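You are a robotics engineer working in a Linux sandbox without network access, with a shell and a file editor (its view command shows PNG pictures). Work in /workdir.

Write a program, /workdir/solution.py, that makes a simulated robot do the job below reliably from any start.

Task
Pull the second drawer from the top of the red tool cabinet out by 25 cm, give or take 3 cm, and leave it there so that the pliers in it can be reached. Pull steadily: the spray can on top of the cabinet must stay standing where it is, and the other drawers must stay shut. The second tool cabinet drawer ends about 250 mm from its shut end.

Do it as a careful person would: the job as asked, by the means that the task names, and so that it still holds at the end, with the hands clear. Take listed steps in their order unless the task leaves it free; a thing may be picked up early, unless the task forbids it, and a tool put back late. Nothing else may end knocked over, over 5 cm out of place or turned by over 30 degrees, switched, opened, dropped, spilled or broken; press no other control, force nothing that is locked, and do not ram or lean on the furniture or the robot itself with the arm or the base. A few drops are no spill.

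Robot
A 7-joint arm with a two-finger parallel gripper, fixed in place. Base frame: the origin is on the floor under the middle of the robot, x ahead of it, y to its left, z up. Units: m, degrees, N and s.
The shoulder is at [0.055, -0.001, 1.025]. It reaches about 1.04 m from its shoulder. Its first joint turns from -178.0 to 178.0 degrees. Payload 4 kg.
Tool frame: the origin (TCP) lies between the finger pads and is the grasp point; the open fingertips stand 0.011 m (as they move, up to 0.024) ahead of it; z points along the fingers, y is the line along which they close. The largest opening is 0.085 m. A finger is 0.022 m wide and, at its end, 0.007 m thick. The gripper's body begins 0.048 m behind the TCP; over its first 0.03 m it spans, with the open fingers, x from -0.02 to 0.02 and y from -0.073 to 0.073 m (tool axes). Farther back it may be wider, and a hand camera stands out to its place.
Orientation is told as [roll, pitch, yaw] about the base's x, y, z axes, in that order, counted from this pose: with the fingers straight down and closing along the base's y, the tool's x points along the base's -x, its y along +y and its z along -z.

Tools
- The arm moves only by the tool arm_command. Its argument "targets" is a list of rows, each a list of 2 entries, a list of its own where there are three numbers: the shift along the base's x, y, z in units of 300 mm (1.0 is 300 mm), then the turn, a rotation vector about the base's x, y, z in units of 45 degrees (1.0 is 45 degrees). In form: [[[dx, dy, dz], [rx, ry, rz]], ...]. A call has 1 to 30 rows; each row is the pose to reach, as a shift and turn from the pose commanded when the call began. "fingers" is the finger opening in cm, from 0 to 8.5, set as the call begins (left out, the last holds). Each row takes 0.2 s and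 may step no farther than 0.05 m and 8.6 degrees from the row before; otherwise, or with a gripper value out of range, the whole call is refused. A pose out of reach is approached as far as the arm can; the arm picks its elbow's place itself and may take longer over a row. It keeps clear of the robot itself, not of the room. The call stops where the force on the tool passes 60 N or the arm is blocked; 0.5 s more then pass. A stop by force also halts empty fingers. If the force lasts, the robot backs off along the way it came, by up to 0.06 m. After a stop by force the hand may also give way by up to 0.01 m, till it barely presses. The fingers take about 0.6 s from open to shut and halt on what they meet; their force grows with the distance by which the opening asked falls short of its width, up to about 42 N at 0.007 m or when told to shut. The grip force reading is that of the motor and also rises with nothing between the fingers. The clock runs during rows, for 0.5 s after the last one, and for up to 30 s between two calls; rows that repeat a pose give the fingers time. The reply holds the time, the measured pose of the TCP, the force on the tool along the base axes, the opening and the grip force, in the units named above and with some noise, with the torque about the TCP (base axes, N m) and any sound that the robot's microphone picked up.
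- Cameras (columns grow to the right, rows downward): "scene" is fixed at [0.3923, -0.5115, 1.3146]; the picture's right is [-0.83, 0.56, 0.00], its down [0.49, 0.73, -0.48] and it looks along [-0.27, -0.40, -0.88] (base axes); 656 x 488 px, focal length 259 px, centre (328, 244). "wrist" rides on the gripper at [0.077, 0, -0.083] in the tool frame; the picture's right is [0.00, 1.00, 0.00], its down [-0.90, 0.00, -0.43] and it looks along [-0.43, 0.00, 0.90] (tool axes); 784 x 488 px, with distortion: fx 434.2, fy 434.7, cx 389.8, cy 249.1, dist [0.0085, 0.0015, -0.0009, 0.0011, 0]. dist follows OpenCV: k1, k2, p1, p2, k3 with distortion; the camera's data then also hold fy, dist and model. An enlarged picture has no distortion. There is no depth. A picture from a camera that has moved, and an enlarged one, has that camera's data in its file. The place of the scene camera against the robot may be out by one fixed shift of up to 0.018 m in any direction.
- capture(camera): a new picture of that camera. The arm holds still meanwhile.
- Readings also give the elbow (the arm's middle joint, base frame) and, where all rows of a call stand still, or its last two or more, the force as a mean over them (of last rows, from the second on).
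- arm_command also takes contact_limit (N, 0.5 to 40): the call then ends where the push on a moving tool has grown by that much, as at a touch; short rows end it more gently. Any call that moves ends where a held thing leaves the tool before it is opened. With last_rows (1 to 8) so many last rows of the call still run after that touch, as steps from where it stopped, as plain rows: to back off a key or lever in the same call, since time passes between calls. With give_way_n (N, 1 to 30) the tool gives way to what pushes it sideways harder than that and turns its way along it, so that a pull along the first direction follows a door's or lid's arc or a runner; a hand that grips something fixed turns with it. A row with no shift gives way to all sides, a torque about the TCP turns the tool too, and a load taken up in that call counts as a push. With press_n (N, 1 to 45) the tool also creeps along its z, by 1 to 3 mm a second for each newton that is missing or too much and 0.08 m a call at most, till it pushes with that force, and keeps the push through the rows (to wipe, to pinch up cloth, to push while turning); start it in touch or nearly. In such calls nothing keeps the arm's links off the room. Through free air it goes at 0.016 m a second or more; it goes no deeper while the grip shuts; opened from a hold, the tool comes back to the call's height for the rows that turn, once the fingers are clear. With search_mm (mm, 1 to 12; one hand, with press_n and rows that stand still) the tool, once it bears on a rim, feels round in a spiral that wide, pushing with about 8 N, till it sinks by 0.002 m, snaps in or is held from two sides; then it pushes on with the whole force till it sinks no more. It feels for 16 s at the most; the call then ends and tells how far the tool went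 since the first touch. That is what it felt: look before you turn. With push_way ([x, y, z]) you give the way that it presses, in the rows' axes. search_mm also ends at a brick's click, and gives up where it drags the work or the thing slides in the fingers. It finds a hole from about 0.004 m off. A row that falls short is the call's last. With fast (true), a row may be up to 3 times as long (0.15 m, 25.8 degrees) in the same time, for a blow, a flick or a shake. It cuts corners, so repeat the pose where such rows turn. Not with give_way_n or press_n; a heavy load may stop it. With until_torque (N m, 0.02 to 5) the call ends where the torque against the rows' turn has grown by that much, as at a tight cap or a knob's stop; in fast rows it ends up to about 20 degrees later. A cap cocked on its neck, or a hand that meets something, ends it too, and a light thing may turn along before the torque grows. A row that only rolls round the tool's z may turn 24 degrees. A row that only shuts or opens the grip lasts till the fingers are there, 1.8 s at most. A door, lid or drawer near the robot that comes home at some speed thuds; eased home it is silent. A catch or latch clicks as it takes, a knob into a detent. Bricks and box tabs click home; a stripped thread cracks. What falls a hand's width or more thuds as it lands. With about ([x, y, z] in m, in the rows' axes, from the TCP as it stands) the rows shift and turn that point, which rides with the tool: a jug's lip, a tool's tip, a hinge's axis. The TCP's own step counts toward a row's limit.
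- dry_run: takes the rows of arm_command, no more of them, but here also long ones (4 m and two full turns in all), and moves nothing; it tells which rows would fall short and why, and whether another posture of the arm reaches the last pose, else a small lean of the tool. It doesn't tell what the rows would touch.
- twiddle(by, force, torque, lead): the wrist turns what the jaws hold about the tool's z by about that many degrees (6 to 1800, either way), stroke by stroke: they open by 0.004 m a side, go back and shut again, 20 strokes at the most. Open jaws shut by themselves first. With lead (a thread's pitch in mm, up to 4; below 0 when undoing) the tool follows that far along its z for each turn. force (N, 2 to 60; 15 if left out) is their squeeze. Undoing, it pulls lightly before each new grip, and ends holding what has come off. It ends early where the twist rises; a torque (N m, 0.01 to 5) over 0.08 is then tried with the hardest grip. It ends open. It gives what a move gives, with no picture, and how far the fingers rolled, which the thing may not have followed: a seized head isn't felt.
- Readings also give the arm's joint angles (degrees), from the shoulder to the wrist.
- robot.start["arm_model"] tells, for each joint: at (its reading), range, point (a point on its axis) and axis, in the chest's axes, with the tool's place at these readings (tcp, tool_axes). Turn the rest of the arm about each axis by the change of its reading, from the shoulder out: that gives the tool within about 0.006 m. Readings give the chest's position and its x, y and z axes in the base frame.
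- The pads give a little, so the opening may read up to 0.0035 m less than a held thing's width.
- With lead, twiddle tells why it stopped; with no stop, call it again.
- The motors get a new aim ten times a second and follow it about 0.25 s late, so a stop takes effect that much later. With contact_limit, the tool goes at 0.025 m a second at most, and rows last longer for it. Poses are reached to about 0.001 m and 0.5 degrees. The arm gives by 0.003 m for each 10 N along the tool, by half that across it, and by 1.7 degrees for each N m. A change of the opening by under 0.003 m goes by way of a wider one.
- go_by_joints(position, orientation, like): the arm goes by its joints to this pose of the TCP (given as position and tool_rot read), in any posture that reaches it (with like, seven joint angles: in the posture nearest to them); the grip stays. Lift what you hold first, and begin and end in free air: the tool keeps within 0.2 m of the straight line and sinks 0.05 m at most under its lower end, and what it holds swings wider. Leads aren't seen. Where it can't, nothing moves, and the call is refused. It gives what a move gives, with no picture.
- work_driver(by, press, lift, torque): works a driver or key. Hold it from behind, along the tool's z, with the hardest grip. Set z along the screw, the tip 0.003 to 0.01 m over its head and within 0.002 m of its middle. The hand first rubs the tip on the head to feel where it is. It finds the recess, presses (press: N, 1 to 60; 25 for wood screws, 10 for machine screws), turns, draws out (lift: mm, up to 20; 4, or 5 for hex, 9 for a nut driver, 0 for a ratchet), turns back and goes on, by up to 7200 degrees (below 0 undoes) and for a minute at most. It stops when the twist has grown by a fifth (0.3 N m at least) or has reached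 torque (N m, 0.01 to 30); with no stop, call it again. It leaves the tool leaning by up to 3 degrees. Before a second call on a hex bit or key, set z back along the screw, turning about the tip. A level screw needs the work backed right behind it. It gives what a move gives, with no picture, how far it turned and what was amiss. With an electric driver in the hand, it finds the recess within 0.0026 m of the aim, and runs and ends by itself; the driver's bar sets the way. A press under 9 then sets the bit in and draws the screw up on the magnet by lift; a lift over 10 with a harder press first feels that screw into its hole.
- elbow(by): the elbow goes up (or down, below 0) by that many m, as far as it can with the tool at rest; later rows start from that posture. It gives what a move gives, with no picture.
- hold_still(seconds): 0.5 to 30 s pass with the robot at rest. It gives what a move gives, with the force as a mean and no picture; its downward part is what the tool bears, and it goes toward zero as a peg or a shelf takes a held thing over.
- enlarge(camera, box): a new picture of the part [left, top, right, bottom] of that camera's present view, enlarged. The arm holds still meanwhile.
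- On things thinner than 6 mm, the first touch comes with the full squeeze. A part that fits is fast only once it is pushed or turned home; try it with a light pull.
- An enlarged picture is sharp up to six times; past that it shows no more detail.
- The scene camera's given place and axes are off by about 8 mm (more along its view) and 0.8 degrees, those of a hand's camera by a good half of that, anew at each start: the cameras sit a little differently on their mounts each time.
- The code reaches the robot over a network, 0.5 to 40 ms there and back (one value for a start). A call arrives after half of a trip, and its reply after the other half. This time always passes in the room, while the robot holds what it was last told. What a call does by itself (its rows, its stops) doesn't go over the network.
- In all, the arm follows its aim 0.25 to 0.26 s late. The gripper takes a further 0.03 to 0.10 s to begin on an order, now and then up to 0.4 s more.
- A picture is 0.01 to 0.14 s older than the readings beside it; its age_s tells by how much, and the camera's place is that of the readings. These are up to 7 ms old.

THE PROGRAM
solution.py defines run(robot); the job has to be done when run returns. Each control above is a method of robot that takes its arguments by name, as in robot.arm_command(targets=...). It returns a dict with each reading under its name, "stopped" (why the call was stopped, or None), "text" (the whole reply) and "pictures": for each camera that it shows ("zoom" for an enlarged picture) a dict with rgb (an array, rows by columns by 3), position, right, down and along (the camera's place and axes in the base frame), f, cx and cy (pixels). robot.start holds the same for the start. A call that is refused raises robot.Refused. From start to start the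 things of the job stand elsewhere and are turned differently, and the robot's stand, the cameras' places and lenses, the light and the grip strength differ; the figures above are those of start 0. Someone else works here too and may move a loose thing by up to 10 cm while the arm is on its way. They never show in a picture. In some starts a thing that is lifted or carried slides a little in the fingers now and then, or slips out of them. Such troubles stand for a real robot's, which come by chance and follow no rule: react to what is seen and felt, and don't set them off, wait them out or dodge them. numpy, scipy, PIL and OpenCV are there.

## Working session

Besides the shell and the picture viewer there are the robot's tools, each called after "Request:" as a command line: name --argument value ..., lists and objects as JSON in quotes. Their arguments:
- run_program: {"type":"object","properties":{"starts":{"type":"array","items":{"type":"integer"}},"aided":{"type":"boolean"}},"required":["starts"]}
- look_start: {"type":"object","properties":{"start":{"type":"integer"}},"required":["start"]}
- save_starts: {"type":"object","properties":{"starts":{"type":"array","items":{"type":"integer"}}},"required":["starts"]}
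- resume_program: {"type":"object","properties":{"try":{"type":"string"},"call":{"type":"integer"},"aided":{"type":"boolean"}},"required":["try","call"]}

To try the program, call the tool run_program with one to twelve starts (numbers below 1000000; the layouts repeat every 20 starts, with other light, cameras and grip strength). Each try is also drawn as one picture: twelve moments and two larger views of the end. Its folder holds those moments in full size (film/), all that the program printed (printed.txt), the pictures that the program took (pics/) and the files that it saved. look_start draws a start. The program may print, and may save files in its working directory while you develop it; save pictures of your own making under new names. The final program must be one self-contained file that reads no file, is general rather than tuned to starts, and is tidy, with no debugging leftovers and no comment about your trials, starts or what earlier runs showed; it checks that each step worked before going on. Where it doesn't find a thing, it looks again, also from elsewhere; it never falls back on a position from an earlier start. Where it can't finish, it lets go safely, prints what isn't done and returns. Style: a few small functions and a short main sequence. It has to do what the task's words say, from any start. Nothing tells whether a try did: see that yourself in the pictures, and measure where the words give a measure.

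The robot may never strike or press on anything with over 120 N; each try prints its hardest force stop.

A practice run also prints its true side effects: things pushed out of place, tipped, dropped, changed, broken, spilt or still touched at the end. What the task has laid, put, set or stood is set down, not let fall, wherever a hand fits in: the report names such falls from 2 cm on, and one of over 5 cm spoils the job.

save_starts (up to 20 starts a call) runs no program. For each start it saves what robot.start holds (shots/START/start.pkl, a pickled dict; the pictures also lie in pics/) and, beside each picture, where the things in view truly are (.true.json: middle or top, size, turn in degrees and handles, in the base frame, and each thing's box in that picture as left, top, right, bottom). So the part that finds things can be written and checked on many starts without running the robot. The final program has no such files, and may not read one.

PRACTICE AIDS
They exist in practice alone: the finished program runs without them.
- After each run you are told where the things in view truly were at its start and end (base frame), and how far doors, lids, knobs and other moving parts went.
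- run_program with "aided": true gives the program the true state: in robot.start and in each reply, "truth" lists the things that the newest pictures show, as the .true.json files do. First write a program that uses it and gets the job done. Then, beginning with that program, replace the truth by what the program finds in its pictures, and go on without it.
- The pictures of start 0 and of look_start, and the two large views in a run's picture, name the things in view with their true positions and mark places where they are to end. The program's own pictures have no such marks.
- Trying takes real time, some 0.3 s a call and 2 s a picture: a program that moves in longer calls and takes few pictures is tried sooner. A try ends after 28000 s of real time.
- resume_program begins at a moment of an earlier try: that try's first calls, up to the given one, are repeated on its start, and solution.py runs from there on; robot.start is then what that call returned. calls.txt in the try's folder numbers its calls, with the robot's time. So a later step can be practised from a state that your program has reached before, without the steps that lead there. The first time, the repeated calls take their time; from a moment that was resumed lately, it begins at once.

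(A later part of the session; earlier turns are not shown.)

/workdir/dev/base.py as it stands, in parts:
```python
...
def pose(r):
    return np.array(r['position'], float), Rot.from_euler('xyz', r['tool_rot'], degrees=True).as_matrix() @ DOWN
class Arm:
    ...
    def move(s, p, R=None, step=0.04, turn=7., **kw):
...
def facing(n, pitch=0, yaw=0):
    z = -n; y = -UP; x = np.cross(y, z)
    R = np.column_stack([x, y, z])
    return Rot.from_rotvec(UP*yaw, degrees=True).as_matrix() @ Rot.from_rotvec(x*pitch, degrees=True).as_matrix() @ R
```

View /workdir/runs/004_start11/film.png

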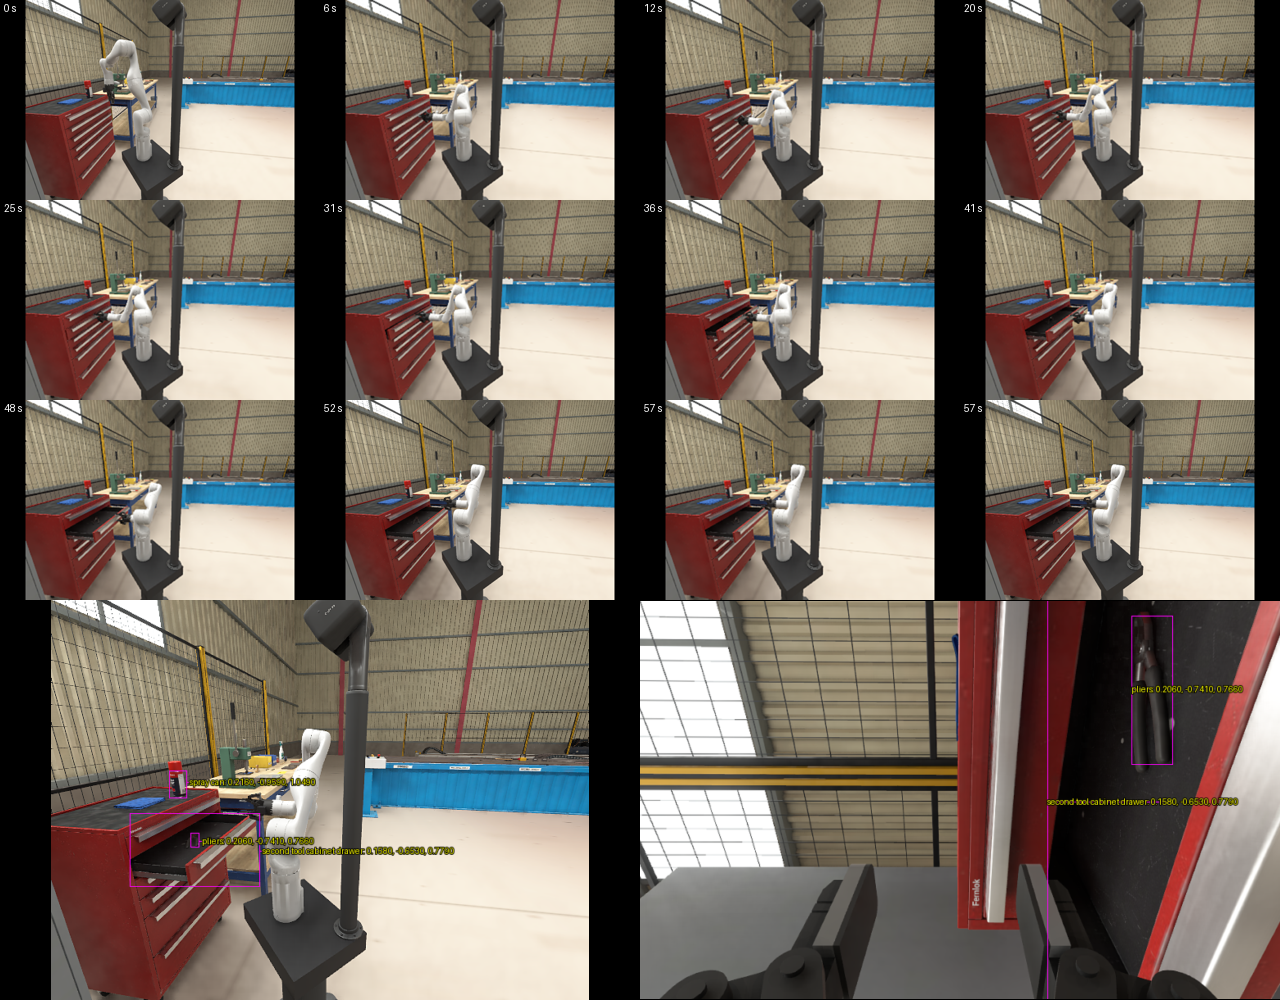

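```bash
cd /workdir; cat > dev/vis.py <<'EOF'
import numpy as np, cv2
UP = np.array([0., 0., 1.])
def lens(pic):
    K = np.array([[pic['f'], 0, pic['cx']], [0, pic.get('fy', pic['f']), pic['cy']], [0, 0, 1.]])
    return K, np.array(pic.get('dist', np.zeros(5)), float), np.array([pic['right'], pic['down'], pic['along']], float)
def rays(pic, px):
    K, dist, axes = lens(pic)
    xy = cv2.undistortPoints(np.asarray(px, float).reshape(-1, 1, 2), K, dist)[:, 0]
    r = np.column_stack([xy, np.ones(len(xy))]) @ axes
    return r / np.linalg.norm(r, axis=1, keepdims=True)
def redness(rgb):
    rgb = np.asarray(rgb, float)
    return (rgb[..., 0] - rgb[..., 1:].max(-1)) / (rgb[..., 0] + 10)
def colours(pic, px):
    px = np.asarray(px, np.float32).reshape(-1, 1, 2)
    return cv2.remap(pic['rgb'], px, None, cv2.INTER_LINEAR)[:, 0]
def lower_edges(pic, dbg=None):
    green = np.ascontiguousarray(pic['rgb'][..., 1])
    found = cv2.createLineSegmentDetector().detect(green)[0]
    out = []
    for a, b in ([] if found is None else found.reshape(-1, 2, 2)):
        length = np.linalg.norm(b - a)
        if length < 40: continue
        side = 3 * np.array([b[1] - a[1], a[0] - b[0]]) / length
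        ra, rb, rs = rays(pic, [a, b, a + side])
        m = np.cross(ra, rb)
        if (m @ rs) * m[2] < 0: side = -side
        pts = np.linspace(a, b, 20)
        above, below = (np.median(colours(pic, pts + s), axis=0) for s in (side, -side))
        ok = redness(below) > 0.4 and redness(above) < 0.3 and above[1] > 1.5 * below[1]
        if dbg is not None: dbg.append((a, b, ok, redness(below), redness(above), above[1] / max(below[1], 1)))
        if ok: out.append((ra, rb))
    return np.array(out).reshape(-1, 2, 3)
def heading(edges):
    m = np.cross(edges[:, 0], edges[:, 1]); w = np.linalg.norm(m, axis=1); m = m / w[:, None]
    ang = np.radians(np.arange(0, 180, 0.1))
    u = np.column_stack([np.cos(ang), np.sin(ang), 0 * ang])
    score = np.exp(-(u @ m.T / 0.01) ** 2) @ w
    u = u[score.argmax()]
    ok = np.abs(m @ u) < 0.02
    n = np.cross(u, UP)
    if (edges[ok].sum(1) @ n) @ w[ok] > 0: n = -n
    return n, ok, score.max()
EOF
cat > dev/t1.py <<'EOF'
import pickle, sys, json; sys.path.insert(0,'dev')
from vis import *
ims=[]
for i in range(20):
    s=pickle.load(open(f'shots/{i}/start.pkl','rb')); pic=s['pictures']['wrist']
    dbg=[]; e=lower_edges(pic,dbg); n,ok,sc=heading(e)
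    print(i,len(e),ok.sum(),round(sc,2),np.degrees(np.arctan2(n[1],n[0])).round(1))
    im=pic['rgb'].copy()
    for a,b,k,*_ in dbg: cv2.line(im,tuple(a.astype(int)),tuple(b.astype(int)),(0,255,0) if k else (0,0,255),2 if k else 1)
    ims.append(cv2.resize(im,(490,305),interpolation=cv2.INTER_AREA))
cv2.imwrite('pics/edges.png',np.vstack([np.hstack(ims[k:k+4]) for k in range(0,20,4)])[...,::-1])
EOF
python3 dev/t1.py
```

```text
0 8 7 3.34 134.9
1 7 7 2.47 135.0
2 11 9 3.37 135.1
3 9 8 1.75 135.5
4 8 7 2.21 135.0
5 8 7 2.75 134.9
6 6 6 2.77 135.2
7 11 9 3.07 134.9
8 2 2 0.32 135.2
9 7 6 1.55 135.5
10 3 3 0.61 135.1
11 10 9 3.33 135.0
12 7 6 2.51 134.8
13 3 3 0.58 135.2
14 9 8 2.53 134.9
15 7 7 3.25 135.2
16 6 6 1.27 135.2
17 8 8 3.11 135.1
18 9 7 3.0 134.5
19 9 8 2.03 135.0
```

View /workdir/pics/edges.png

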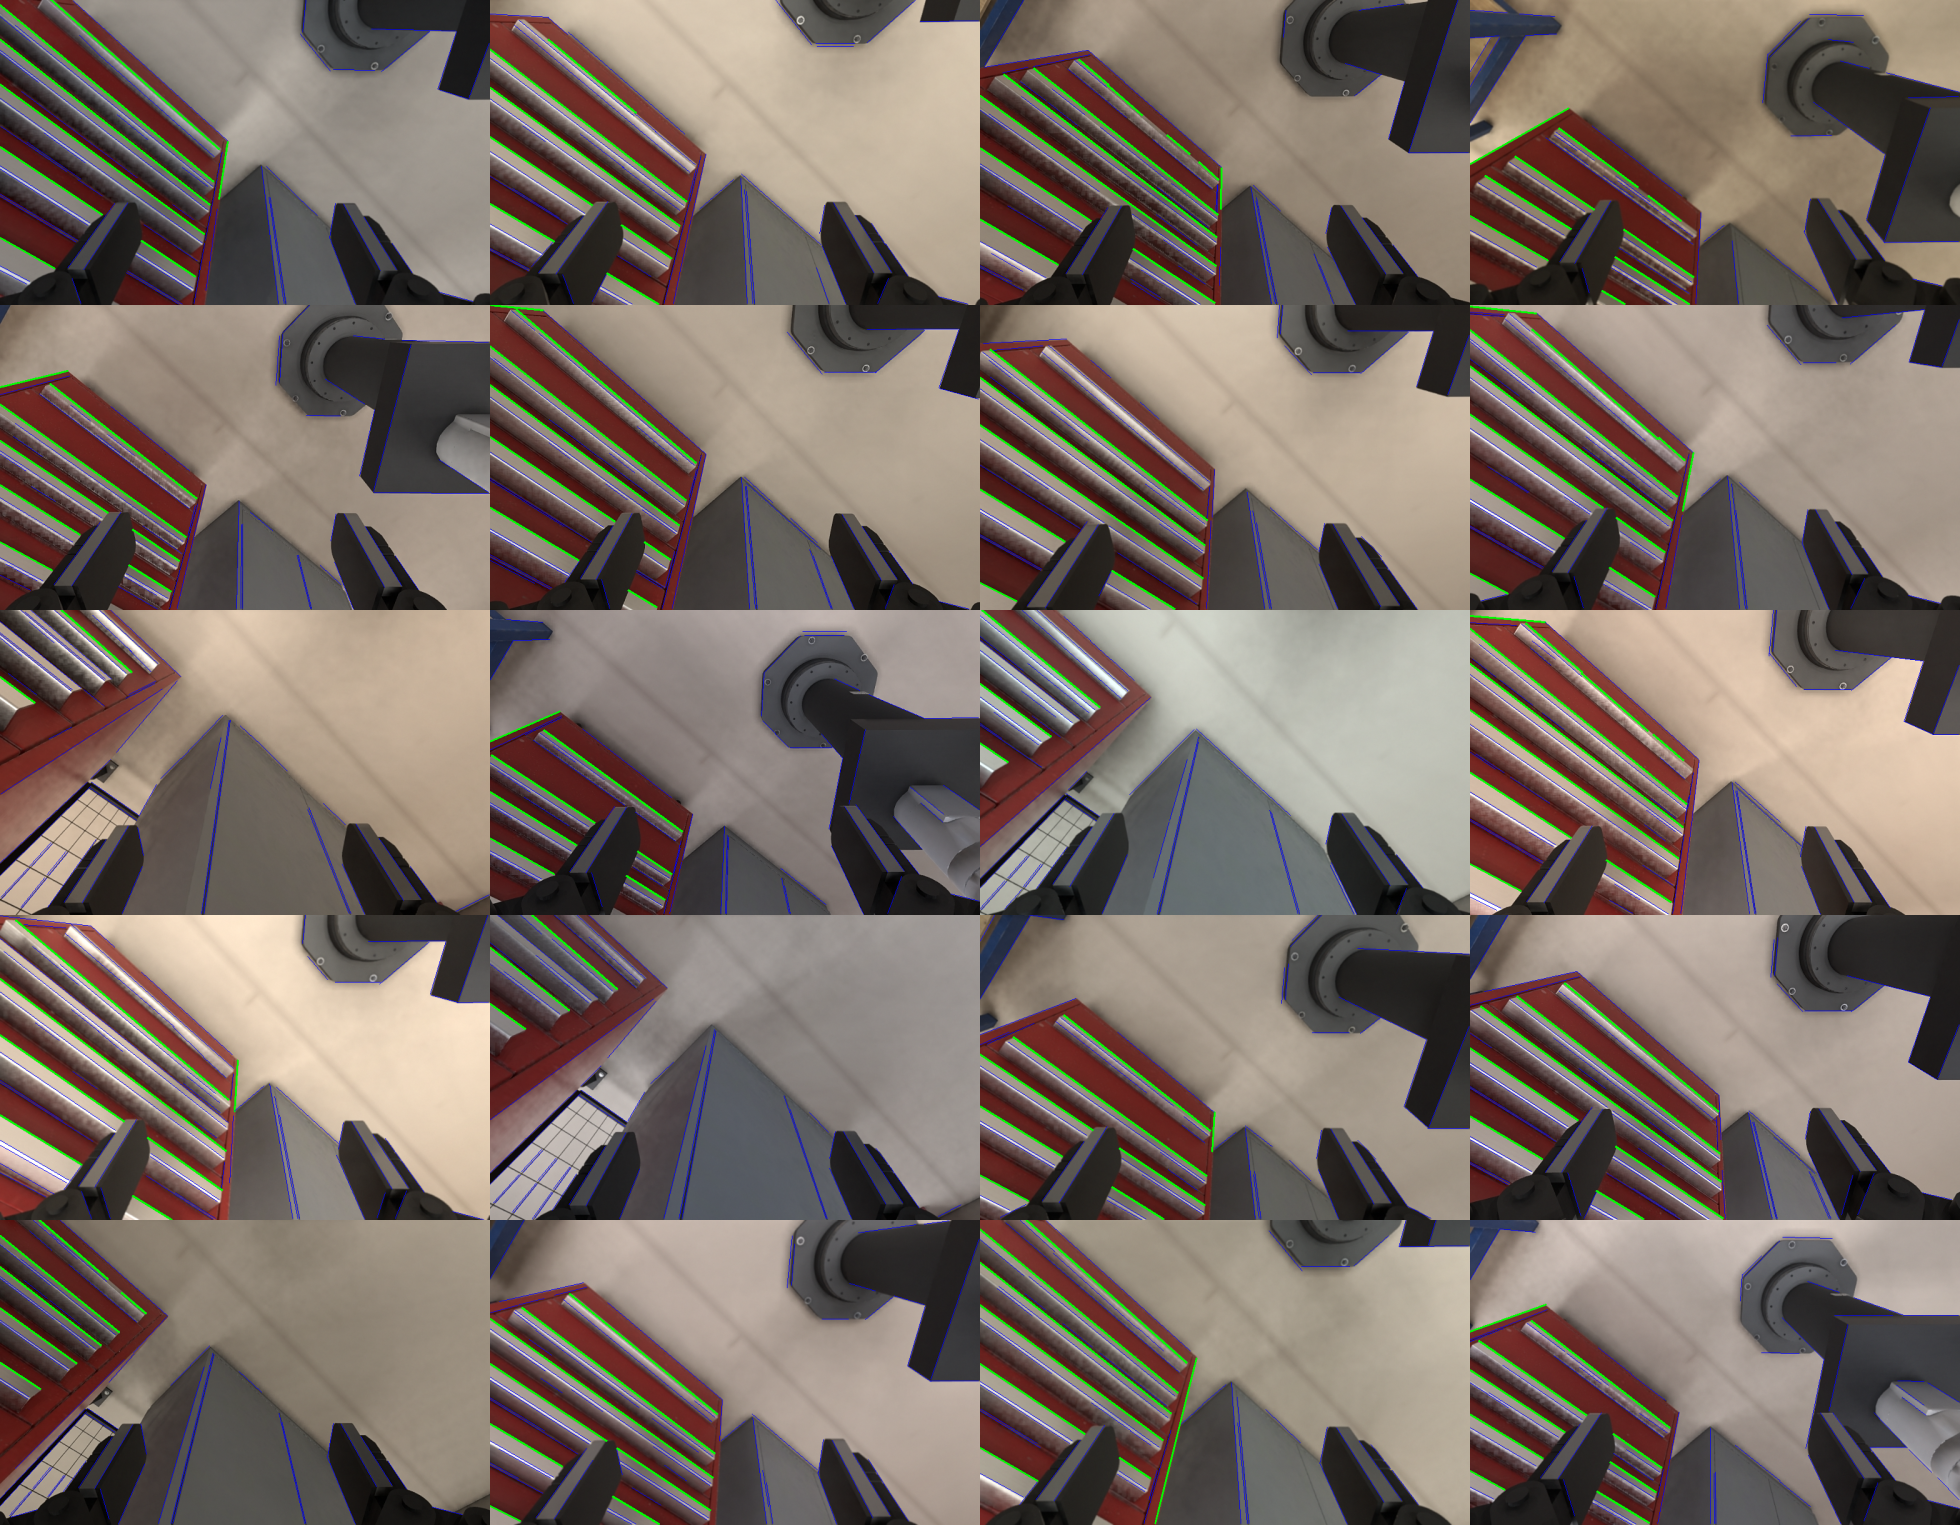

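```bash
cd /workdir; cat dev/base.py > solution.py; cat >> solution.py <<'EOF'
def run(robot):
    arm = Arm(robot)
    d = [t for t in robot.start['truth'] if 'drawer' in t['name']][0]
    h = np.array(d['handles'][0]); n = np.array(d['axis']); n /= np.linalg.norm(n)
    u = np.cross(UP, n)
    B = np.array([n, u, UP])
    def log(name):
        r = arm.last
        now = [t.get('now') for t in r['truth'] if 'second' in t['name']]
        print(name, r['t'], (1000*B @ (np.array(r['position']) - h)).round(1), r['tool_rot'], 'F', (B @ r['wrist_force']).round(1), 'M', (B @ r['moment']).round(2), r['grip_width'], r['gripper_force'], r['stopped'], r['joint angles'], now)
        print('    ', [l for l in r['text'].split('\n') if l.split(':')[0] not in ('t','position','tool_rot','wrist_force','moment','grip_width','gripper_force','joint angles','elbow','chest position','chest axes',"joints allow a turn about the tool's z of")])
    sign = 1 if h[0] > 0.27 else -1
    m = Rot.from_rotvec(UP*2.5*sign, degrees=True).apply(n)
    g = h + UP*(0.003 + 0.010*sign)
    arm.move(h + n*0.35 + UP*0.2); log('a')
    arm.move(h + n*0.28 + UP*0.08, facing(m)); log('a')
    arm.move(g + n*0.05, fingers=6.5); log('b')
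    arm.move(g - n*0.001, step=0.004, contact_limit=5); log('in')
    arm.last = robot.arm_command(targets=[[[0,0,0],[0,0,0]]]*8, fingers=0, give_way_n=3); log('shut')
    arm.last = robot.hold_still(seconds=0.5); log('still')
    s = np.linspace(0,1,31)[1:]; s = s*s*(3-2*s)
    arm.last = robot.arm_command(targets=[[(m*0.25*k/0.3).tolist(),[0,0,0]] for k in s], give_way_n=6); log('pull')
    arm.last = robot.hold_still(seconds=0.5); log('still')
    arm.last = robot.arm_command(targets=[[[0,0,0],[0,0,0]]]*2, fingers=6.5); log('open')
    arm.p, arm.R = pose(arm.last)
    arm.move(arm.p + n*0.12, step=0.015); log('back')
    arm.move(arm.p + UP*0.03, step=0.02); log('up')
    robot.capture(camera='wrist')
    arm.move(arm.p + UP*0.06, step=0.02); log('up')
    robot.capture(camera='wrist')
EOF
```

```text
(no output)
```

Request:
run_program --starts '[15,8]' --aided true

```text
start 15: the program ran to its end; ended at 28 s after 14 calls; force stops 0; side effects: none; picture: runs/005_start15/film.png
truly, at the start (base frame, m): second tool cabinet drawer middle [0.404, -0.758, 0.779], slid to 0.0 (shut 0.0, open 0.375)
truly, at the end (base frame, m): second tool cabinet drawer middle [0.229, -0.583, 0.779], slid to 0.247 (shut 0.0, open 0.375); pliers middle [0.276, -0.67, 0.766], turned -102.0 degrees
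truly, parts that move: second tool cabinet drawer slides from 0 (shut) to 375 (open) mm: 0 at the start, 0 to 247 on the way, 247 at the end; top tool cabinet drawer slides from 0 (shut) to 375 (open) mm: 0 at the start, 0 to 0 on the way, 0 at the end; third tool cabinet drawer slides from 0 (shut) to 375 (open) mm: 0 at the start, 0 to 0 on the way, 0 at the end; fourth tool cabinet drawer slides from 0 (shut) to 375 (open) mm: 0 at the start, 0 to 0 on the way, 0 at the end; fifth tool cabinet drawer slides from 0 (shut) to 375 (open) mm: 0 at the start, 0 to 0 on the way, 0 at the end
a 1.1 [ 3.510e+02 -1.000e-01  2.027e+02] [-0.1, 0.0, -0.1] F [ 0.4 -0.8  0.1] M [-0.03 -0.03  0.  ] 0.0851 0.0 None [-92.0, 13.2, 1.5, 95.9, -0.4, 70.8, -86.5] [0.0]
     []
a 5.7 [279.7   0.8  81.2] [-90.1, 0.2, 47.3] F [ 0.3  1.  -0.4] M [-0.01 -0.02 -0.01] 0.0851 0.1 None [-136.6, 65.2, -7.9, 128.6, -91.1, 83.0, 103.9] [0.0]
     []
b 7.4 [48.8  3.3 13.6] [-90.1, 0.0, 47.7] F [0.  0.7 0.2] M [0.01 0.07 0.01] 0.065 0.1 None [-111.1, 76.7, -21.2, 106.3, -118.5, 72.7, 101.4] [0.0]
     []
in 10.5 [-1.1  0.4 13.9] [-90.0, 0.1, 47.6] F [-0.6  0.7  0.5] M [ 0.01  0.01 -0.01] 0.065 0.1 None [-106.0, 77.1, -22.8, 100.4, -122.7, 69.3, 99.1] [0.0]
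     []
shut 13.0 [1.3 0.3 3.5] [-90.7, 0.1, 47.5] F [ 0.6  0.6 -0.6] M [0.02 0.11 0.  ] 0.0234 44.0 None [-106.1, 78.9, -22.4, 99.6, -122.1, 70.7, 99.6] [-0.0]
     ['mean force: [-1.5, 1.38, -5.35]']
still 14.0 [1.3 0.3 3.5] [-90.9, 0.1, 47.6] F [-0.3 -0.8  0.2] M [ 0.13  0.32 -0.34] 0.0234 44.0 None [-106.1, 79.1, -22.4, 99.4, -121.9, 70.8, 99.6] [-0.0]
     ['mean force: [-0.34, 0.12, -1.0]']
pull 20.6 [247.9   0.3   3.7] [-91.2, 0.0, 42.5] F [-4.2 -5.6 -0.2] M [-0.4   0.12  0.29] 0.0234 43.8 None [-128.2, 79.6, -5.3, 124.7, -101.0, 90.6, 114.7] [0.2469]
     []
still 21.6 [2.48e+02 2.00e-01 3.70e+00] [-91.2, 0.0, 42.5] F [-4.6 -6.4  0.2] M [-0.46  0.22  0.29] 0.0234 43.8 None [-128.3, 79.6, -5.3, 124.7, -101.0, 90.6, 114.8] [0.2469]
     ['mean force: [7.3, 1.61, 0.09]']
open 23.1 [247.8   0.6   3.5] [-91.4, 0.0, 42.4] F [ 0.  -0.7  0.6] M [-0.02 -0.04 -0.02] 0.065 0.1 None [-128.2, 79.8, -5.3, 124.6, -101.0, 90.8, 114.9] [0.247]
     ['mean force: [0.47, 0.43, -0.61]']
back 25.2 [371.6   3.2   3.2] [-90.6, 0.7, 41.3] F [ 0.7  0.4 -0.3] M [-0.04 -0.02  0.06] 0.065 0.2 None [-141.5, 79.1, 7.7, 125.6, -82.6, 95.5, 116.0] [0.247]
     []
up 26.2 [371.6   3.   34.4] [-90.5, 0.8, 41.4] F [ 0.4  0.6 -0.6] M [ 0.01  0.01 -0.02] 0.065 0.1 None [-141.9, 74.2, 7.7, 128.8, -82.0, 95.1, 114.3] [0.247]
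     []
up 27.5 [372.8   1.6  93.4] [-90.5, 0.8, 41.4] F [-0.1 -0.5  0.1] M [-0.02 -0.04 -0.04] 0.065 0.1 None [-141.6, 64.2, 8.9, 134.0, -80.7, 95.9, 109.7] [0.247]
     []

start 8: the program ran to its end; ended at 32 s after 14 calls; force stops 0; side effects: none; picture: runs/005_start8/film.png
truly, at the start (base frame, m): second tool cabinet drawer middle [0.369, -0.864, 0.779], slid to 0.0 (shut 0.0, open 0.375); spray can middle [0.128, -0.986, 1.049], turned -31.0 degrees; right steel cupboard door middle [0.846, -0.227, 0.92], turned to 0.0 degrees (shut 0.0, open 105.0)
truly, at the end (base frame, m): second tool cabinet drawer middle [0.192, -0.687, 0.779], slid to 0.2493 (shut 0.0, open 0.375); spray can middle [0.128, -0.986, 1.049], turned -31.0 degrees; pliers middle [0.239, -0.774, 0.766], turned -102.0 degrees
truly, parts that move: second tool cabinet drawer slides from 0 (shut) to 375 (open) mm: 0 at the start, 0 to 249.3 on the way, 249.3 at the end; right steel cupboard door turns from 0 (shut) to 105 (open) degrees: 0 at the start, 0 to 0 on the way, 0 at the end; top tool cabinet drawer slides from 0 (shut) to 375 (open) mm: 0 at the start, 0 to 0 on the way, 0 at the end; third tool cabinet drawer slides from 0 (shut) to 375 (open) mm: 0 at the start, 0 to 0 on the way, 0 at the end; fourth tool cabinet drawer slides from 0 (shut) to 375 (open) mm: 0 at the start, 0 to 0 on the way, 0 at the end; fifth tool cabinet drawer slides from 0 (shut) to 375 (open) mm: 0 at the start, 0 to 0 on the way, 0 at the end
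a 3.9 [ 3.485e+02 -2.000e-01  2.004e+02] [0.0, 0.0, 0.0] F [-0.1  0.6  0.6] M [ 0.   -0.01 -0.01] 0.0851 0.0 None [-78.1, 29.4, 30.5, 75.4, -14.7, 79.1, -71.8] [0.0]
     []
a 8.8 [280.4  -0.4  80.2] [-89.9, 0.1, 42.4] F [0.8 0.3 0. ] M [-0.01 -0.01  0.03] 0.0851 0.0 None [-127.4, 63.5, -4.9, 114.9, -102.2, 85.2, 89.4] [0.0]
     []
b 10.7 [49.6  0.1 -8. ] [-90.0, 0.1, 42.5] F [-0.2 -0.5 -0.4] M [ 0.03  0.04 -0.03] 0.0652 0.0 None [-105.1, 79.0, -14.1, 88.0, -122.9, 71.1, 86.8] [0.0]
     []
in 13.9 [-0.8 -0.8 -6.9] [-89.9, 0.1, 42.4] F [-0.4 -0.   1. ] M [-0.01 -0.02  0.  ] 0.0652 0.0 None [-101.2, 80.4, -16.1, 81.0, -125.2, 65.9, 84.5] [0.0]
     []
shut 16.4 [-0.4  0.1  3.5] [-91.1, -0.1, 42.5] F [-2.2  1.3  2.7] M [-0.28 -0.19 -0.2 ] 0.0235 41.6 None [-101.5, 80.0, -16.5, 81.2, -125.1, 66.8, 84.3] [0.0]
     ['mean force: [0.11, -1.52, 4.31]']
still 17.5 [-0.4  0.1  3.5] [-91.2, -0.1, 42.5] F [-1.7  2.7  3.5] M [-0.16 -0.4   0.  ] 0.0235 41.6 None [-101.5, 80.0, -16.5, 81.2, -125.1, 66.9, 84.4] [0.0001]
     ['mean force: [0.13, -3.31, 2.0]']
pull 24.0 [249.   -0.    3.6] [-91.3, 0.0, 44.5] F [-4.   5.3  1.8] M [ 0.11 -0.26 -0.16] 0.0235 41.6 None [-122.6, 75.7, -3.8, 105.1, -103.8, 87.9, 91.6] [0.2493]
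     []
still 25.1 [ 2.491e+02 -1.000e-01  3.600e+00] [-91.3, 0.0, 44.6] F [-4.8  4.9  0.5] M [-0.18 -0.38 -0.18] 0.0235 41.7 None [-122.6, 75.7, -3.7, 105.0, -103.7, 87.9, 91.5] [0.2493]
     ['mean force: [-1.09, -7.07, 0.21]']
open 26.8 [249.1  -0.4   3.2] [-91.3, 0.0, 44.7] F [ 0.2 -0.4  0.6] M [-0.01  0.02  0.  ] 0.0651 0.0 None [-122.6, 75.8, -3.7, 104.9, -103.6, 88.0, 91.4] [0.2493]
     ['mean force: [-0.19, -0.43, 0.36]']
back 29.2 [371.1  -2.    3.6] [-91.0, -0.4, 45.0] F [0.3 0.6 0. ] M [ 0.01  0.04 -0.01] 0.0651 0.1 None [-133.7, 75.3, 4.8, 107.9, -89.8, 95.6, 92.8] [0.2493]
     []
up 30.1 [370.9  -2.8  33.7] [-90.9, -0.4, 45.0] F [ 0.6  0.5 -0.5] M [ 0.04 -0.02  0.01] 0.0651 0.2 None [-133.6, 71.0, 5.0, 110.6, -89.6, 95.6, 91.1] [0.2493]
     []
up 31.5 [370.7  -3.1  94.2] [-90.9, -0.4, 45.1] F [ 0.4 -0.3  0.1] M [-0.01  0.01 -0.01] 0.0651 0.1 None [-133.4, 62.0, 5.4, 114.8, -89.4, 95.7, 86.4] [0.2493]
     []
```

Create /workdir/solution.py:
```python
"""Pull the second drawer of the red tool cabinet out by 25 cm and leave it there.

Each drawer has a level metal pull whose lip hangs down before the red front. The
wrist camera finds the lips by their lower edges, from two places at a time. The hand
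pinches the second lip from above and below, draws it out and measures the result.
Throughout, `out` is the level unit vector along which the drawers open.
"""
import cv2
import numpy as np
from scipy.spatial.transform import Rotation

UP = np.array([0.0, 0.0, 1.0])
TRAVEL = 0.25       # m, how far the drawer is to stand out
TOLERANCE = 0.015   # m, a larger miss is corrected
LIP_HEIGHT = 0.024  # m
FINGERTIP = 0.024   # m, from the TCP to the tips of the shut fingers
BITE = 0.025        # m, how far the fingertips reach past the lip's face
OPENING = 6.5       # cm, takes one lip and stays clear of its neighbours
RED = 0.4           # least redness of the cabinet's paint


class NotDone(Exception):
    """The job can't be carried on."""


class Arm:
    """Smooth moves to poses in the base frame."""

    def __init__(self, robot):
        self.robot = robot
        self.reading = robot.start

    @property
    def position(self):
        return np.array(self.reading["position"], float)

    @property
    def axes(self):
        turn = Rotation.from_euler("xyz", self.reading["tool_rot"], degrees=True)
        return turn.as_matrix() @ np.diag([-1.0, 1.0, -1.0])

    def glide(self, position, axes=None, speed=0.15, **options):
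        """Go straight to a pose, easing in and out. False if the call was stopped."""
        shift, turn = position - self.position, np.zeros(3)
        if axes is not None:
            turn = Rotation.from_matrix(axes @ self.axes.T).as_rotvec(degrees=True)
        seconds = max(np.linalg.norm(shift) / speed, np.linalg.norm(turn) / 25)
        t = np.linspace(0, 1, int(np.clip(np.ceil(seconds / 0.2), 3, 30)) + 1)[1:]
        rows = [[(s * shift / 0.3).tolist(), (s * turn / 45).tolist()] for s in t * t * (3 - 2 * t)]
        self.reading = self.robot.arm_command(targets=rows, **options)
        return not self.reading["stopped"]

    def move(self, position, axes=None, **options):
        """Glide through what should be free air."""
        if not self.glide(position, axes, **options):
            raise NotDone(f"the arm was held up ({self.reading['stopped']})")

    def grip(self, fingers, **options):
        """Set the opening (cm) on the spot and return the width reached (m)."""
        rows = [[[0, 0, 0], [0, 0, 0]]] * 8
        self.reading = self.robot.arm_command(targets=rows, fingers=fingers, **options)
        return self.reading["grip_width"]

    def look(self, position=None, axes=None):
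        """A wrist picture taken at rest, from the given pose or from here."""
        if position is not None:
            self.move(position, axes)
        self.reading = self.robot.hold_still(seconds=0.5)
        return self.robot.capture(camera="wrist")["pictures"]["wrist"]


# ---------------------------------------------------------------- seeing

def unit(vectors):
    return vectors / np.linalg.norm(vectors, axis=-1, keepdims=True)


def optics(pic):
    """Camera matrix, distortion and the camera's axes as rows."""
    matrix = np.array([[pic["f"], 0, pic["cx"]], [0, pic.get("fy", pic["f"]), pic["cy"]], [0, 0, 1.0]])
    return matrix, np.array(pic.get("dist", [0] * 5), float), np.array([pic["right"], pic["down"], pic["along"]])


def to_rays(pic, pixels):
    matrix, dist, axes = optics(pic)
    xy = cv2.undistortPoints(np.array(pixels, float)[:, None], matrix, dist)[:, 0]
    return unit(np.column_stack([xy, np.ones(len(xy))]) @ axes)


def to_pixels(pic, points):
    matrix, dist, axes = optics(pic)
    return cv2.projectPoints((points - pic["position"]) @ axes.T, np.zeros(3), np.zeros(3), matrix, dist)[0][:, 0]


def median_colour(pic, pixels):
    samples = cv2.remap(pic["rgb"], pixels[:, None].astype(np.float32), None, cv2.INTER_LINEAR)
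    return np.median(samples[:, 0], axis=0)


def redness(rgb):
    return (rgb[0] - max(rgb[1:])) / (rgb[0] + 10)


def lower_edges(pic):
    """Straight edges with red paint under them and bright metal above, as pairs of end rays."""
    segments = cv2.createLineSegmentDetector().detect(pic["rgb"][..., 1].copy())[0]
    edges = []
    for a, b in [] if segments is None else segments.reshape(-1, 2, 2):
        if np.linalg.norm(b - a) < 40:
            continue
        aside = 3 * unit(np.array([b[1] - a[1], a[0] - b[0]]))
        ray_a, ray_b, ray_aside = to_rays(pic, [a, b, a + aside])
        normal = unit(np.cross(ray_a, ray_b))
        upward = aside * np.sign((normal @ ray_aside) * normal[2])
        above, below = (median_colour(pic, np.linspace(a, b, 20) + step) for step in (upward, -upward))
        upright = abs(normal[2]) < 0.15
        if not upright and redness(below) > RED > redness(above) and above[1] > 1.5 * below[1]:
            edges.append((ray_a, ray_b))
    return np.reshape(edges, (-1, 2, 3))


def opening_direction(pic):
    """`out`, from the level direction that most of the edges share; None without such edges."""
    edges = lower_edges(pic)
    if len(edges) < 2:
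        return None
    normals = np.cross(edges[:, 0], edges[:, 1])
    angles = np.radians(np.arange(0, 180, 0.1))
    directions = np.column_stack([np.cos(angles), np.sin(angles), 0 * angles])
    votes = np.exp(-(directions @ unit(normals).T / 0.01) ** 2) * np.linalg.norm(normals, axis=1)
    best = votes.sum(axis=1).argmax()
    out = np.cross(directions[best], UP)
    return -out if votes[best] @ (edges[:, 0] @ out) > 0 else out


def front_edges(pic, out):
    """The edges that run along the front, their rays scaled to come 1 m nearer to it."""
    edges = lower_edges(pic)
    along = np.abs(unit(np.cross(edges[:, 0], edges[:, 1])) @ np.cross(UP, out)) < 0.03
    edges = edges[along & (edges @ out < -0.05).all(axis=1)]
    return edges / -(edges @ out)[..., None]


def triangulate(first, second, out):
    """Every way to pair the edges of two pictures: rows of (offset, height, left, right, weight)."""
    side = np.cross(UP, out)
    eye_a, eye_b = first["position"], second["position"]
    baseline = eye_b - eye_a
    edges_b = front_edges(second, out)
    pairs = []
    for a in front_edges(first, out):
        for b in edges_b:
            slope_a, slope_b = a[:, 2].mean(), b[:, 2].mean()
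            if abs(slope_a - slope_b) < 0.01:
                continue
            distance = (baseline[2] + slope_b * (baseline @ out)) / (slope_a - slope_b)
            ends_a, ends_b = eye_a + distance * a, eye_b + (distance + baseline @ out) * b
            lefts, rights = np.sort([ends_a @ side, ends_b @ side], axis=1).T
            overlap = rights.min() - lefts.max()
            if 0.1 < distance < 1.2 and overlap > 0:
                pairs.append((ends_a[0] @ out, ends_a[:, 2].mean(), lefts.min(), rights.max(), overlap / distance))
    return np.reshape(pairs, (-1, 5))


def find_lips(first, second, out, near=None):
    """Middles of the lower edges of the lips that stand in one upright plane, top first."""
    pairs = triangulate(first, second, out)
    if near is not None:
        pairs = pairs[np.abs(pairs[:, 0] - near @ out) < 0.1]
    if not len(pairs):
        return []
    distances = first["position"] @ out - pairs[:, 0]
    coplanar = np.abs(distances / distances[:, None] - 1) < 0.04
    offsets, heights, lefts, rights, _ = pairs[coplanar[(coplanar @ pairs[:, 4]).argmax()]].T
    foot = np.median(offsets) * out + (lefts.min() + rights.max()) / 2 * np.cross(UP, out)
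    heights = np.sort(heights)[::-1]
    groups = np.split(heights, np.flatnonzero(-np.diff(heights) > LIP_HEIGHT) + 1)
    return [foot + np.median(group) * UP for group in groups]


def starts_at_top(pic, lips, out):
    """Whether the first lips follow each other without a gap and no red front goes on above them."""
    if len(lips) < 3:
        return False
    pitch = lips[0][2] - lips[1][2]
    if pitch > 1.4 * (lips[1][2] - lips[2][2]):
        return False
    stretch = np.outer(np.linspace(-0.15, 0.05, 25), np.cross(UP, out))
    for rise in np.linspace(1.0, 1.6, 12) * pitch:
        pixels = to_pixels(pic, lips[0] + rise * UP + stretch)
        in_view = ((pixels >= 0) & (pixels < pic["rgb"].shape[1::-1])).all()
        if not in_view or redness(median_colour(pic, pixels)) > RED:
            return False
    return True


# ---------------------------------------------------------------- acting

def facing(out):
    """Tool axes with the fingers level toward the front, closing vertically."""
    return np.column_stack([np.cross(UP, out), -UP, -out])


def find_cabinet(arm):
    """Look down on the front until the hand is before its middle; gives `out` and the highest lip seen."""
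    turns = [-45, 90, 45, 45, 45]
    for _ in range(10):
        first = arm.look()
        out = opening_direction(first)
        lips = [] if out is None else find_lips(first, arm.look(arm.position + 0.1 * out), out)
        if len(lips) >= 2:
            if abs((lips[0] - arm.position) @ np.cross(UP, out)) < 0.04:
                return out, lips[0]
            arm.move(np.append((lips[0] + 0.3 * out)[:2], arm.position[2]))
        elif turns:
            turn = Rotation.from_rotvec(turns.pop(0) * UP, degrees=True)
            arm.move(arm.position, turn.as_matrix() @ arm.axes)
        else:
            break
    raise NotDone("the red tool cabinet wasn't found")


def feel_lip(arm, lip, out):
    """Touch the lip with shut fingers; gives the TCP's place for holding it, None if nothing is there."""
    face = lip + LIP_HEIGHT / 2 * UP
    arm.move(face + (FINGERTIP + 0.025) * out, facing(out), fingers=0)
    missed = arm.glide(face + (FINGERTIP - 0.018) * out, speed=0.008, contact_limit=4)
    error = (arm.position - face) @ out - FINGERTIP
    arm.move(arm.position + 0.025 * out)
    return None if missed or abs(error) > 0.018 else face + (error + FINGERTIP - BITE) * out


def find_second_drawer(arm, out, seen):
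    """Count the lips from the top; gives the second one as seen, and the TCP's place for holding it."""
    for rise in (0.0, 0.1, -0.06, 0.2):
        stand = seen + 0.28 * out + rise * UP
        upper = arm.look(stand + 0.08 * UP, facing(out))
        lips = find_lips(upper, arm.look(stand, facing(out)), out, near=seen)
        lips = [lip - ((lip - seen) @ np.cross(UP, out)) * np.cross(UP, out) for lip in lips]
        if starts_at_top(upper, lips, out):
            hold = feel_lip(arm, lips[1], out)
            if hold is not None:
                return lips[1], hold
            arm.grip(8.5)
    raise NotDone("the second drawer's pull wasn't found")


def take_hold(arm, hold, out):
    """Slip the fingers over the lip and pinch it, letting the hand centre itself."""
    arm.move(hold + 0.05 * out, facing(out), fingers=OPENING)
    if not arm.glide(hold, speed=0.015, contact_limit=6):
        return False
    return abs(arm.grip(0, give_way_n=3) - LIP_HEIGHT) < 0.008


def let_go(arm):
    """Open the fingers and draw them straight back."""
    arm.grip(OPENING)
    arm.glide(arm.position - 0.06 * arm.axes[:, 2], speed=0.05)


def measure_travel(arm, lip, out):
    """How far the lip now stands out from its shut place, seen from clear of the drawer."""
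    for rise in (0.04, 0.01, 0.07):
        stand = lip + (TRAVEL + 0.12) * out + rise * UP
        lower = arm.look(stand, facing(out))
        pairs = triangulate(lower, arm.look(stand + 0.06 * UP, facing(out)), out)
        travels = pairs[:, 0] - lip @ out
        fits = (np.abs(pairs[:, 1] - lip[2]) < 0.007) & (travels > -0.02) & (travels < TRAVEL + 0.07)
        if fits.any():
            return travels[fits][pairs[fits, 4].argmax()]
    raise NotDone("the drawer's pull was lost from sight, so its travel is unchecked")


def open_drawer(arm, lip, hold, out):
    """Draw the drawer out, taking hold anew while it stands wrong; gives the measured travel."""
    travel = 0.0
    for _ in range(4):
        if take_hold(arm, hold + travel * out, out):
            arm.glide(arm.position + (TRAVEL - travel) * out, speed=0.04, give_way_n=6, contact_limit=30)
        let_go(arm)
        travel = measure_travel(arm, lip, out)
        if abs(travel - TRAVEL) <= TOLERANCE:
            return travel
    raise NotDone(f"the second drawer stands {travel * 1000:.0f} mm out instead of {TRAVEL * 1000:.0f}")


def run(robot):
    arm = Arm(robot)
    try:
        out, seen = find_cabinet(arm)
        lip, hold = find_second_drawer(arm, out, seen)
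        travel = open_drawer(arm, lip, hold, out)
        print(f"Done: the second drawer stands {travel * 1000:.0f} mm out.")
    except (NotDone, robot.Refused) as reason:
        let_go(arm)
        print(f"Not done: {reason}.")
```

```text
Existing file was successfully overwritten at /workdir/solution.py
```

Request:
run_program --starts '[0,8,9,15]'

```text
start 0: the program ran to its end; ended at 53 s after 32 calls; force stops 0; side effects: none; picture: runs/006_start0/film.png
truly, at the start (base frame, m): second tool cabinet drawer middle [0.333, -0.828, 0.779], slid to 0.0 (shut 0.0, open 0.375); spray can middle [0.172, -1.016, 1.049], turned -12.0 degrees
truly, at the end (base frame, m): second tool cabinet drawer middle [0.158, -0.653, 0.779], slid to 0.2473 (shut 0.0, open 0.375); spray can middle [0.172, -1.016, 1.049], turned -12.0 degrees; pliers middle [0.205, -0.741, 0.766], turned -102.0 degrees
truly, parts that move: second tool cabinet drawer slides from 0 (shut) to 375 (open) mm: 0 at the start, 0 to 247.3 on the way, 247.3 at the end; top tool cabinet drawer slides from 0 (shut) to 375 (open) mm: 0 at the start, 0 to 0 on the way, 0 at the end; third tool cabinet drawer slides from 0 (shut) to 375 (open) mm: 0 at the start, 0 to 0 on the way, 0 at the end; fourth tool cabinet drawer slides from 0 (shut) to 375 (open) mm: 0 at the start, 0 to 0 on the way, 0 at the end; fifth tool cabinet drawer slides from 0 (shut) to 375 (open) mm: 0 at the start, 0 to 0 on the way, 0 at the end
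Done: the second drawer stands 247 mm out.

start 8: the program ran to its end; ended at 63 s after 38 calls; force stops 0; side effects: none; picture: runs/006_start8/film.png
truly, at the start (base frame, m): second tool cabinet drawer middle [0.369, -0.864, 0.779], slid to 0.0 (shut 0.0, open 0.375); spray can middle [0.128, -0.986, 1.049], turned -31.0 degrees; right steel cupboard door middle [0.846, -0.227, 0.92], turned to 0.0 degrees (shut 0.0, open 105.0)
truly, at the end (base frame, m): second tool cabinet drawer middle [0.194, -0.689, 0.779], slid to 0.2469 (shut 0.0, open 0.375); spray can middle [0.128, -0.986, 1.049], turned -31.0 degrees; pliers middle [0.241, -0.776, 0.766], turned -102.0 degrees
truly, parts that move: second tool cabinet drawer slides from 0 (shut) to 375 (open) mm: 0 at the start, 0 to 246.9 on the way, 246.9 at the end; right steel cupboard door turns from 0 (shut) to 105 (open) degrees: 0 at the start, 0 to 0 on the way, 0 at the end; top tool cabinet drawer slides from 0 (shut) to 375 (open) mm: 0 at the start, 0 to 0 on the way, 0 at the end; third tool cabinet drawer slides from 0 (shut) to 375 (open) mm: 0 at the start, 0 to 0 on the way, 0 at the end; fourth tool cabinet drawer slides from 0 (shut) to 375 (open) mm: 0 at the start, 0 to 0 on the way, 0 at the end; fifth tool cabinet drawer slides from 0 (shut) to 375 (open) mm: 0 at the start, 0 to 0 on the way, 0 at the end
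Done: the second drawer stands 247 mm out.

start 9: the program ran to its end; ended at 47 s after 26 calls; force stops 0; side effects: none; picture: runs/006_start9/film.png
truly, at the start (base frame, m): second tool cabinet drawer middle [0.369, -0.864, 0.779], slid to 0.0 (shut 0.0, open 0.375); spray can middle [0.234, -0.957, 1.049], turned -176.0 degrees
truly, at the end (base frame, m): second tool cabinet drawer middle [0.194, -0.689, 0.779], slid to 0.247 (shut 0.0, open 0.375); spray can middle [0.234, -0.957, 1.049], turned -176.0 degrees; pliers middle [0.241, -0.776, 0.766], turned -102.0 degrees
truly, parts that move: second tool cabinet drawer slides from 0 (shut) to 375 (open) mm: 0 at the start, 0 to 247 on the way, 247 at the end; third tool cabinet drawer slides from 0 (shut) to 375 (open) mm: 0 at the start, 0 to 0 on the way, 0 at the end; top tool cabinet drawer slides from 0 (shut) to 375 (open) mm: 0 at the start, 0 to 0 on the way, 0 at the end; fourth tool cabinet drawer slides from 0 (shut) to 375 (open) mm: 0 at the start, 0 to 0 on the way, 0 at the end; fifth tool cabinet drawer slides from 0 (shut) to 375 (open) mm: 0 at the start, 0 to 0 on the way, 0 at the end
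Done: the second drawer stands 247 mm out.

start 15: the program ran to its end; ended at 47 s after 26 calls; force stops 0; side effects: none; picture: runs/006_start15/film.png
truly, at the start (base frame, m): second tool cabinet drawer middle [0.404, -0.758, 0.779], slid to 0.0 (shut 0.0, open 0.375)
truly, at the end (base frame, m): second tool cabinet drawer middle [0.228, -0.582, 0.779], slid to 0.2481 (shut 0.0, open 0.375); pliers middle [0.276, -0.669, 0.766], turned -102.0 degrees
truly, parts that move: second tool cabinet drawer slides from 0 (shut) to 375 (open) mm: 0 at the start, 0 to 248.1 on the way, 248.1 at the end; top tool cabinet drawer slides from 0 (shut) to 375 (open) mm: 0 at the start, 0 to 0 on the way, 0 at the end; third tool cabinet drawer slides from 0 (shut) to 375 (open) mm: 0 at the start, 0 to 0 on the way, 0 at the end; fourth tool cabinet drawer slides from 0 (shut) to 375 (open) mm: 0 at the start, 0 to 0 on the way, 0 at the end; fifth tool cabinet drawer slides from 0 (shut) to 375 (open) mm: 0 at the start, 0 to 0 on the way, 0 at the end
Done: the second drawer stands 249 mm out.
```

View /workdir/runs/006_start8/film.png

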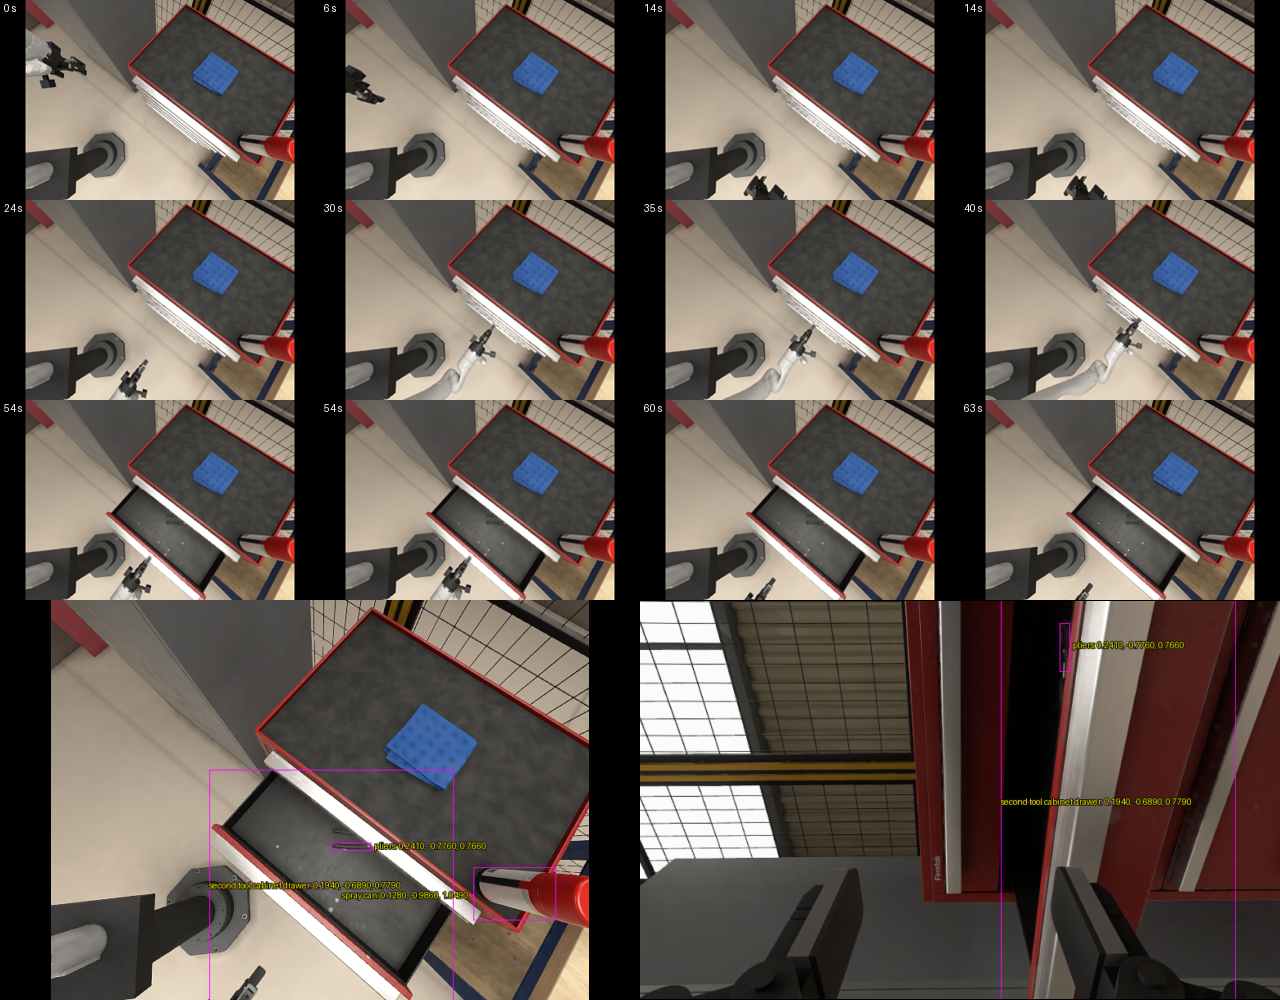

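```bash
cd /workdir; cat runs/006_start8/calls.txt | tr '\n' ';'; cat > dev/sheet.py <<'EOF'
import sys, glob, json, numpy as np, cv2
sys.path.insert(0,'.')
import solution as S
def load(f):
    p=json.load(open(f[:-4]+'.json')); p={k:(np.array(v) if isinstance(v,list) else v) for k,v in p.items()}
    p['rgb']=cv2.imread(f)[...,::-1].copy(); return p
def draw(p):
    im=p['rgb'].copy()
    for e in S.lower_edges(p):
        a,b=S.to_pixels(p,p['position']+e); cv2.line(im,tuple(a.astype(int)),tuple(b.astype(int)),(0,255,0),2)
    return cv2.resize(im,(490,305),interpolation=cv2.INTER_AREA)
if __name__=='__main__':
    ims=[draw(load(f)) for r in sys.argv[1:] for f in sorted(glob.glob(r+'/pics/*wrist.png'))[1:]]
    while len(ims)%4: ims.append(ims[0]*0)
    cv2.imwrite('pics/sheet.png',np.vstack([np.hstack(ims[k:k+4]) for k in range(0,len(ims),4)])[...,::-1])
EOF
python3 dev/sheet.py runs/006_start8 runs/006_start9 runs/006_start15
```

```text
1 1.1 s hold_still;2 1.1 s capture;3 2.5 s arm_command;4 3.5 s hold_still;5 3.6 s capture;6 6.0 s arm_command;7 7.1 s hold_still;8 7.1 s capture;9 8.6 s arm_command;10 9.7 s hold_still;11 9.7 s capture;12 13.5 s arm_command;13 14.6 s hold_still;14 14.6 s capture;15 16.0 s arm_command;16 17.1 s hold_still;17 17.1 s capture;18 23.6 s arm_command;19 24.6 s hold_still;20 24.7 s capture;21 26.1 s arm_command;22 27.1 s hold_still;23 27.1 s capture;24 29.6 s arm_command;25 33.8 s arm_command;26 35.0 s arm_command;27 36.1 s arm_command;28 40.1 s arm_command;29 42.6 s arm_command;30 53.8 s arm_command;31 56.8 s arm_command;32 58.7 s arm_command;33 59.9 s arm_command;34 60.9 s hold_still;35 61.0 s capture;36 62.1 s arm_command;37 63.2 s hold_still;38 63.2 s capture;
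```

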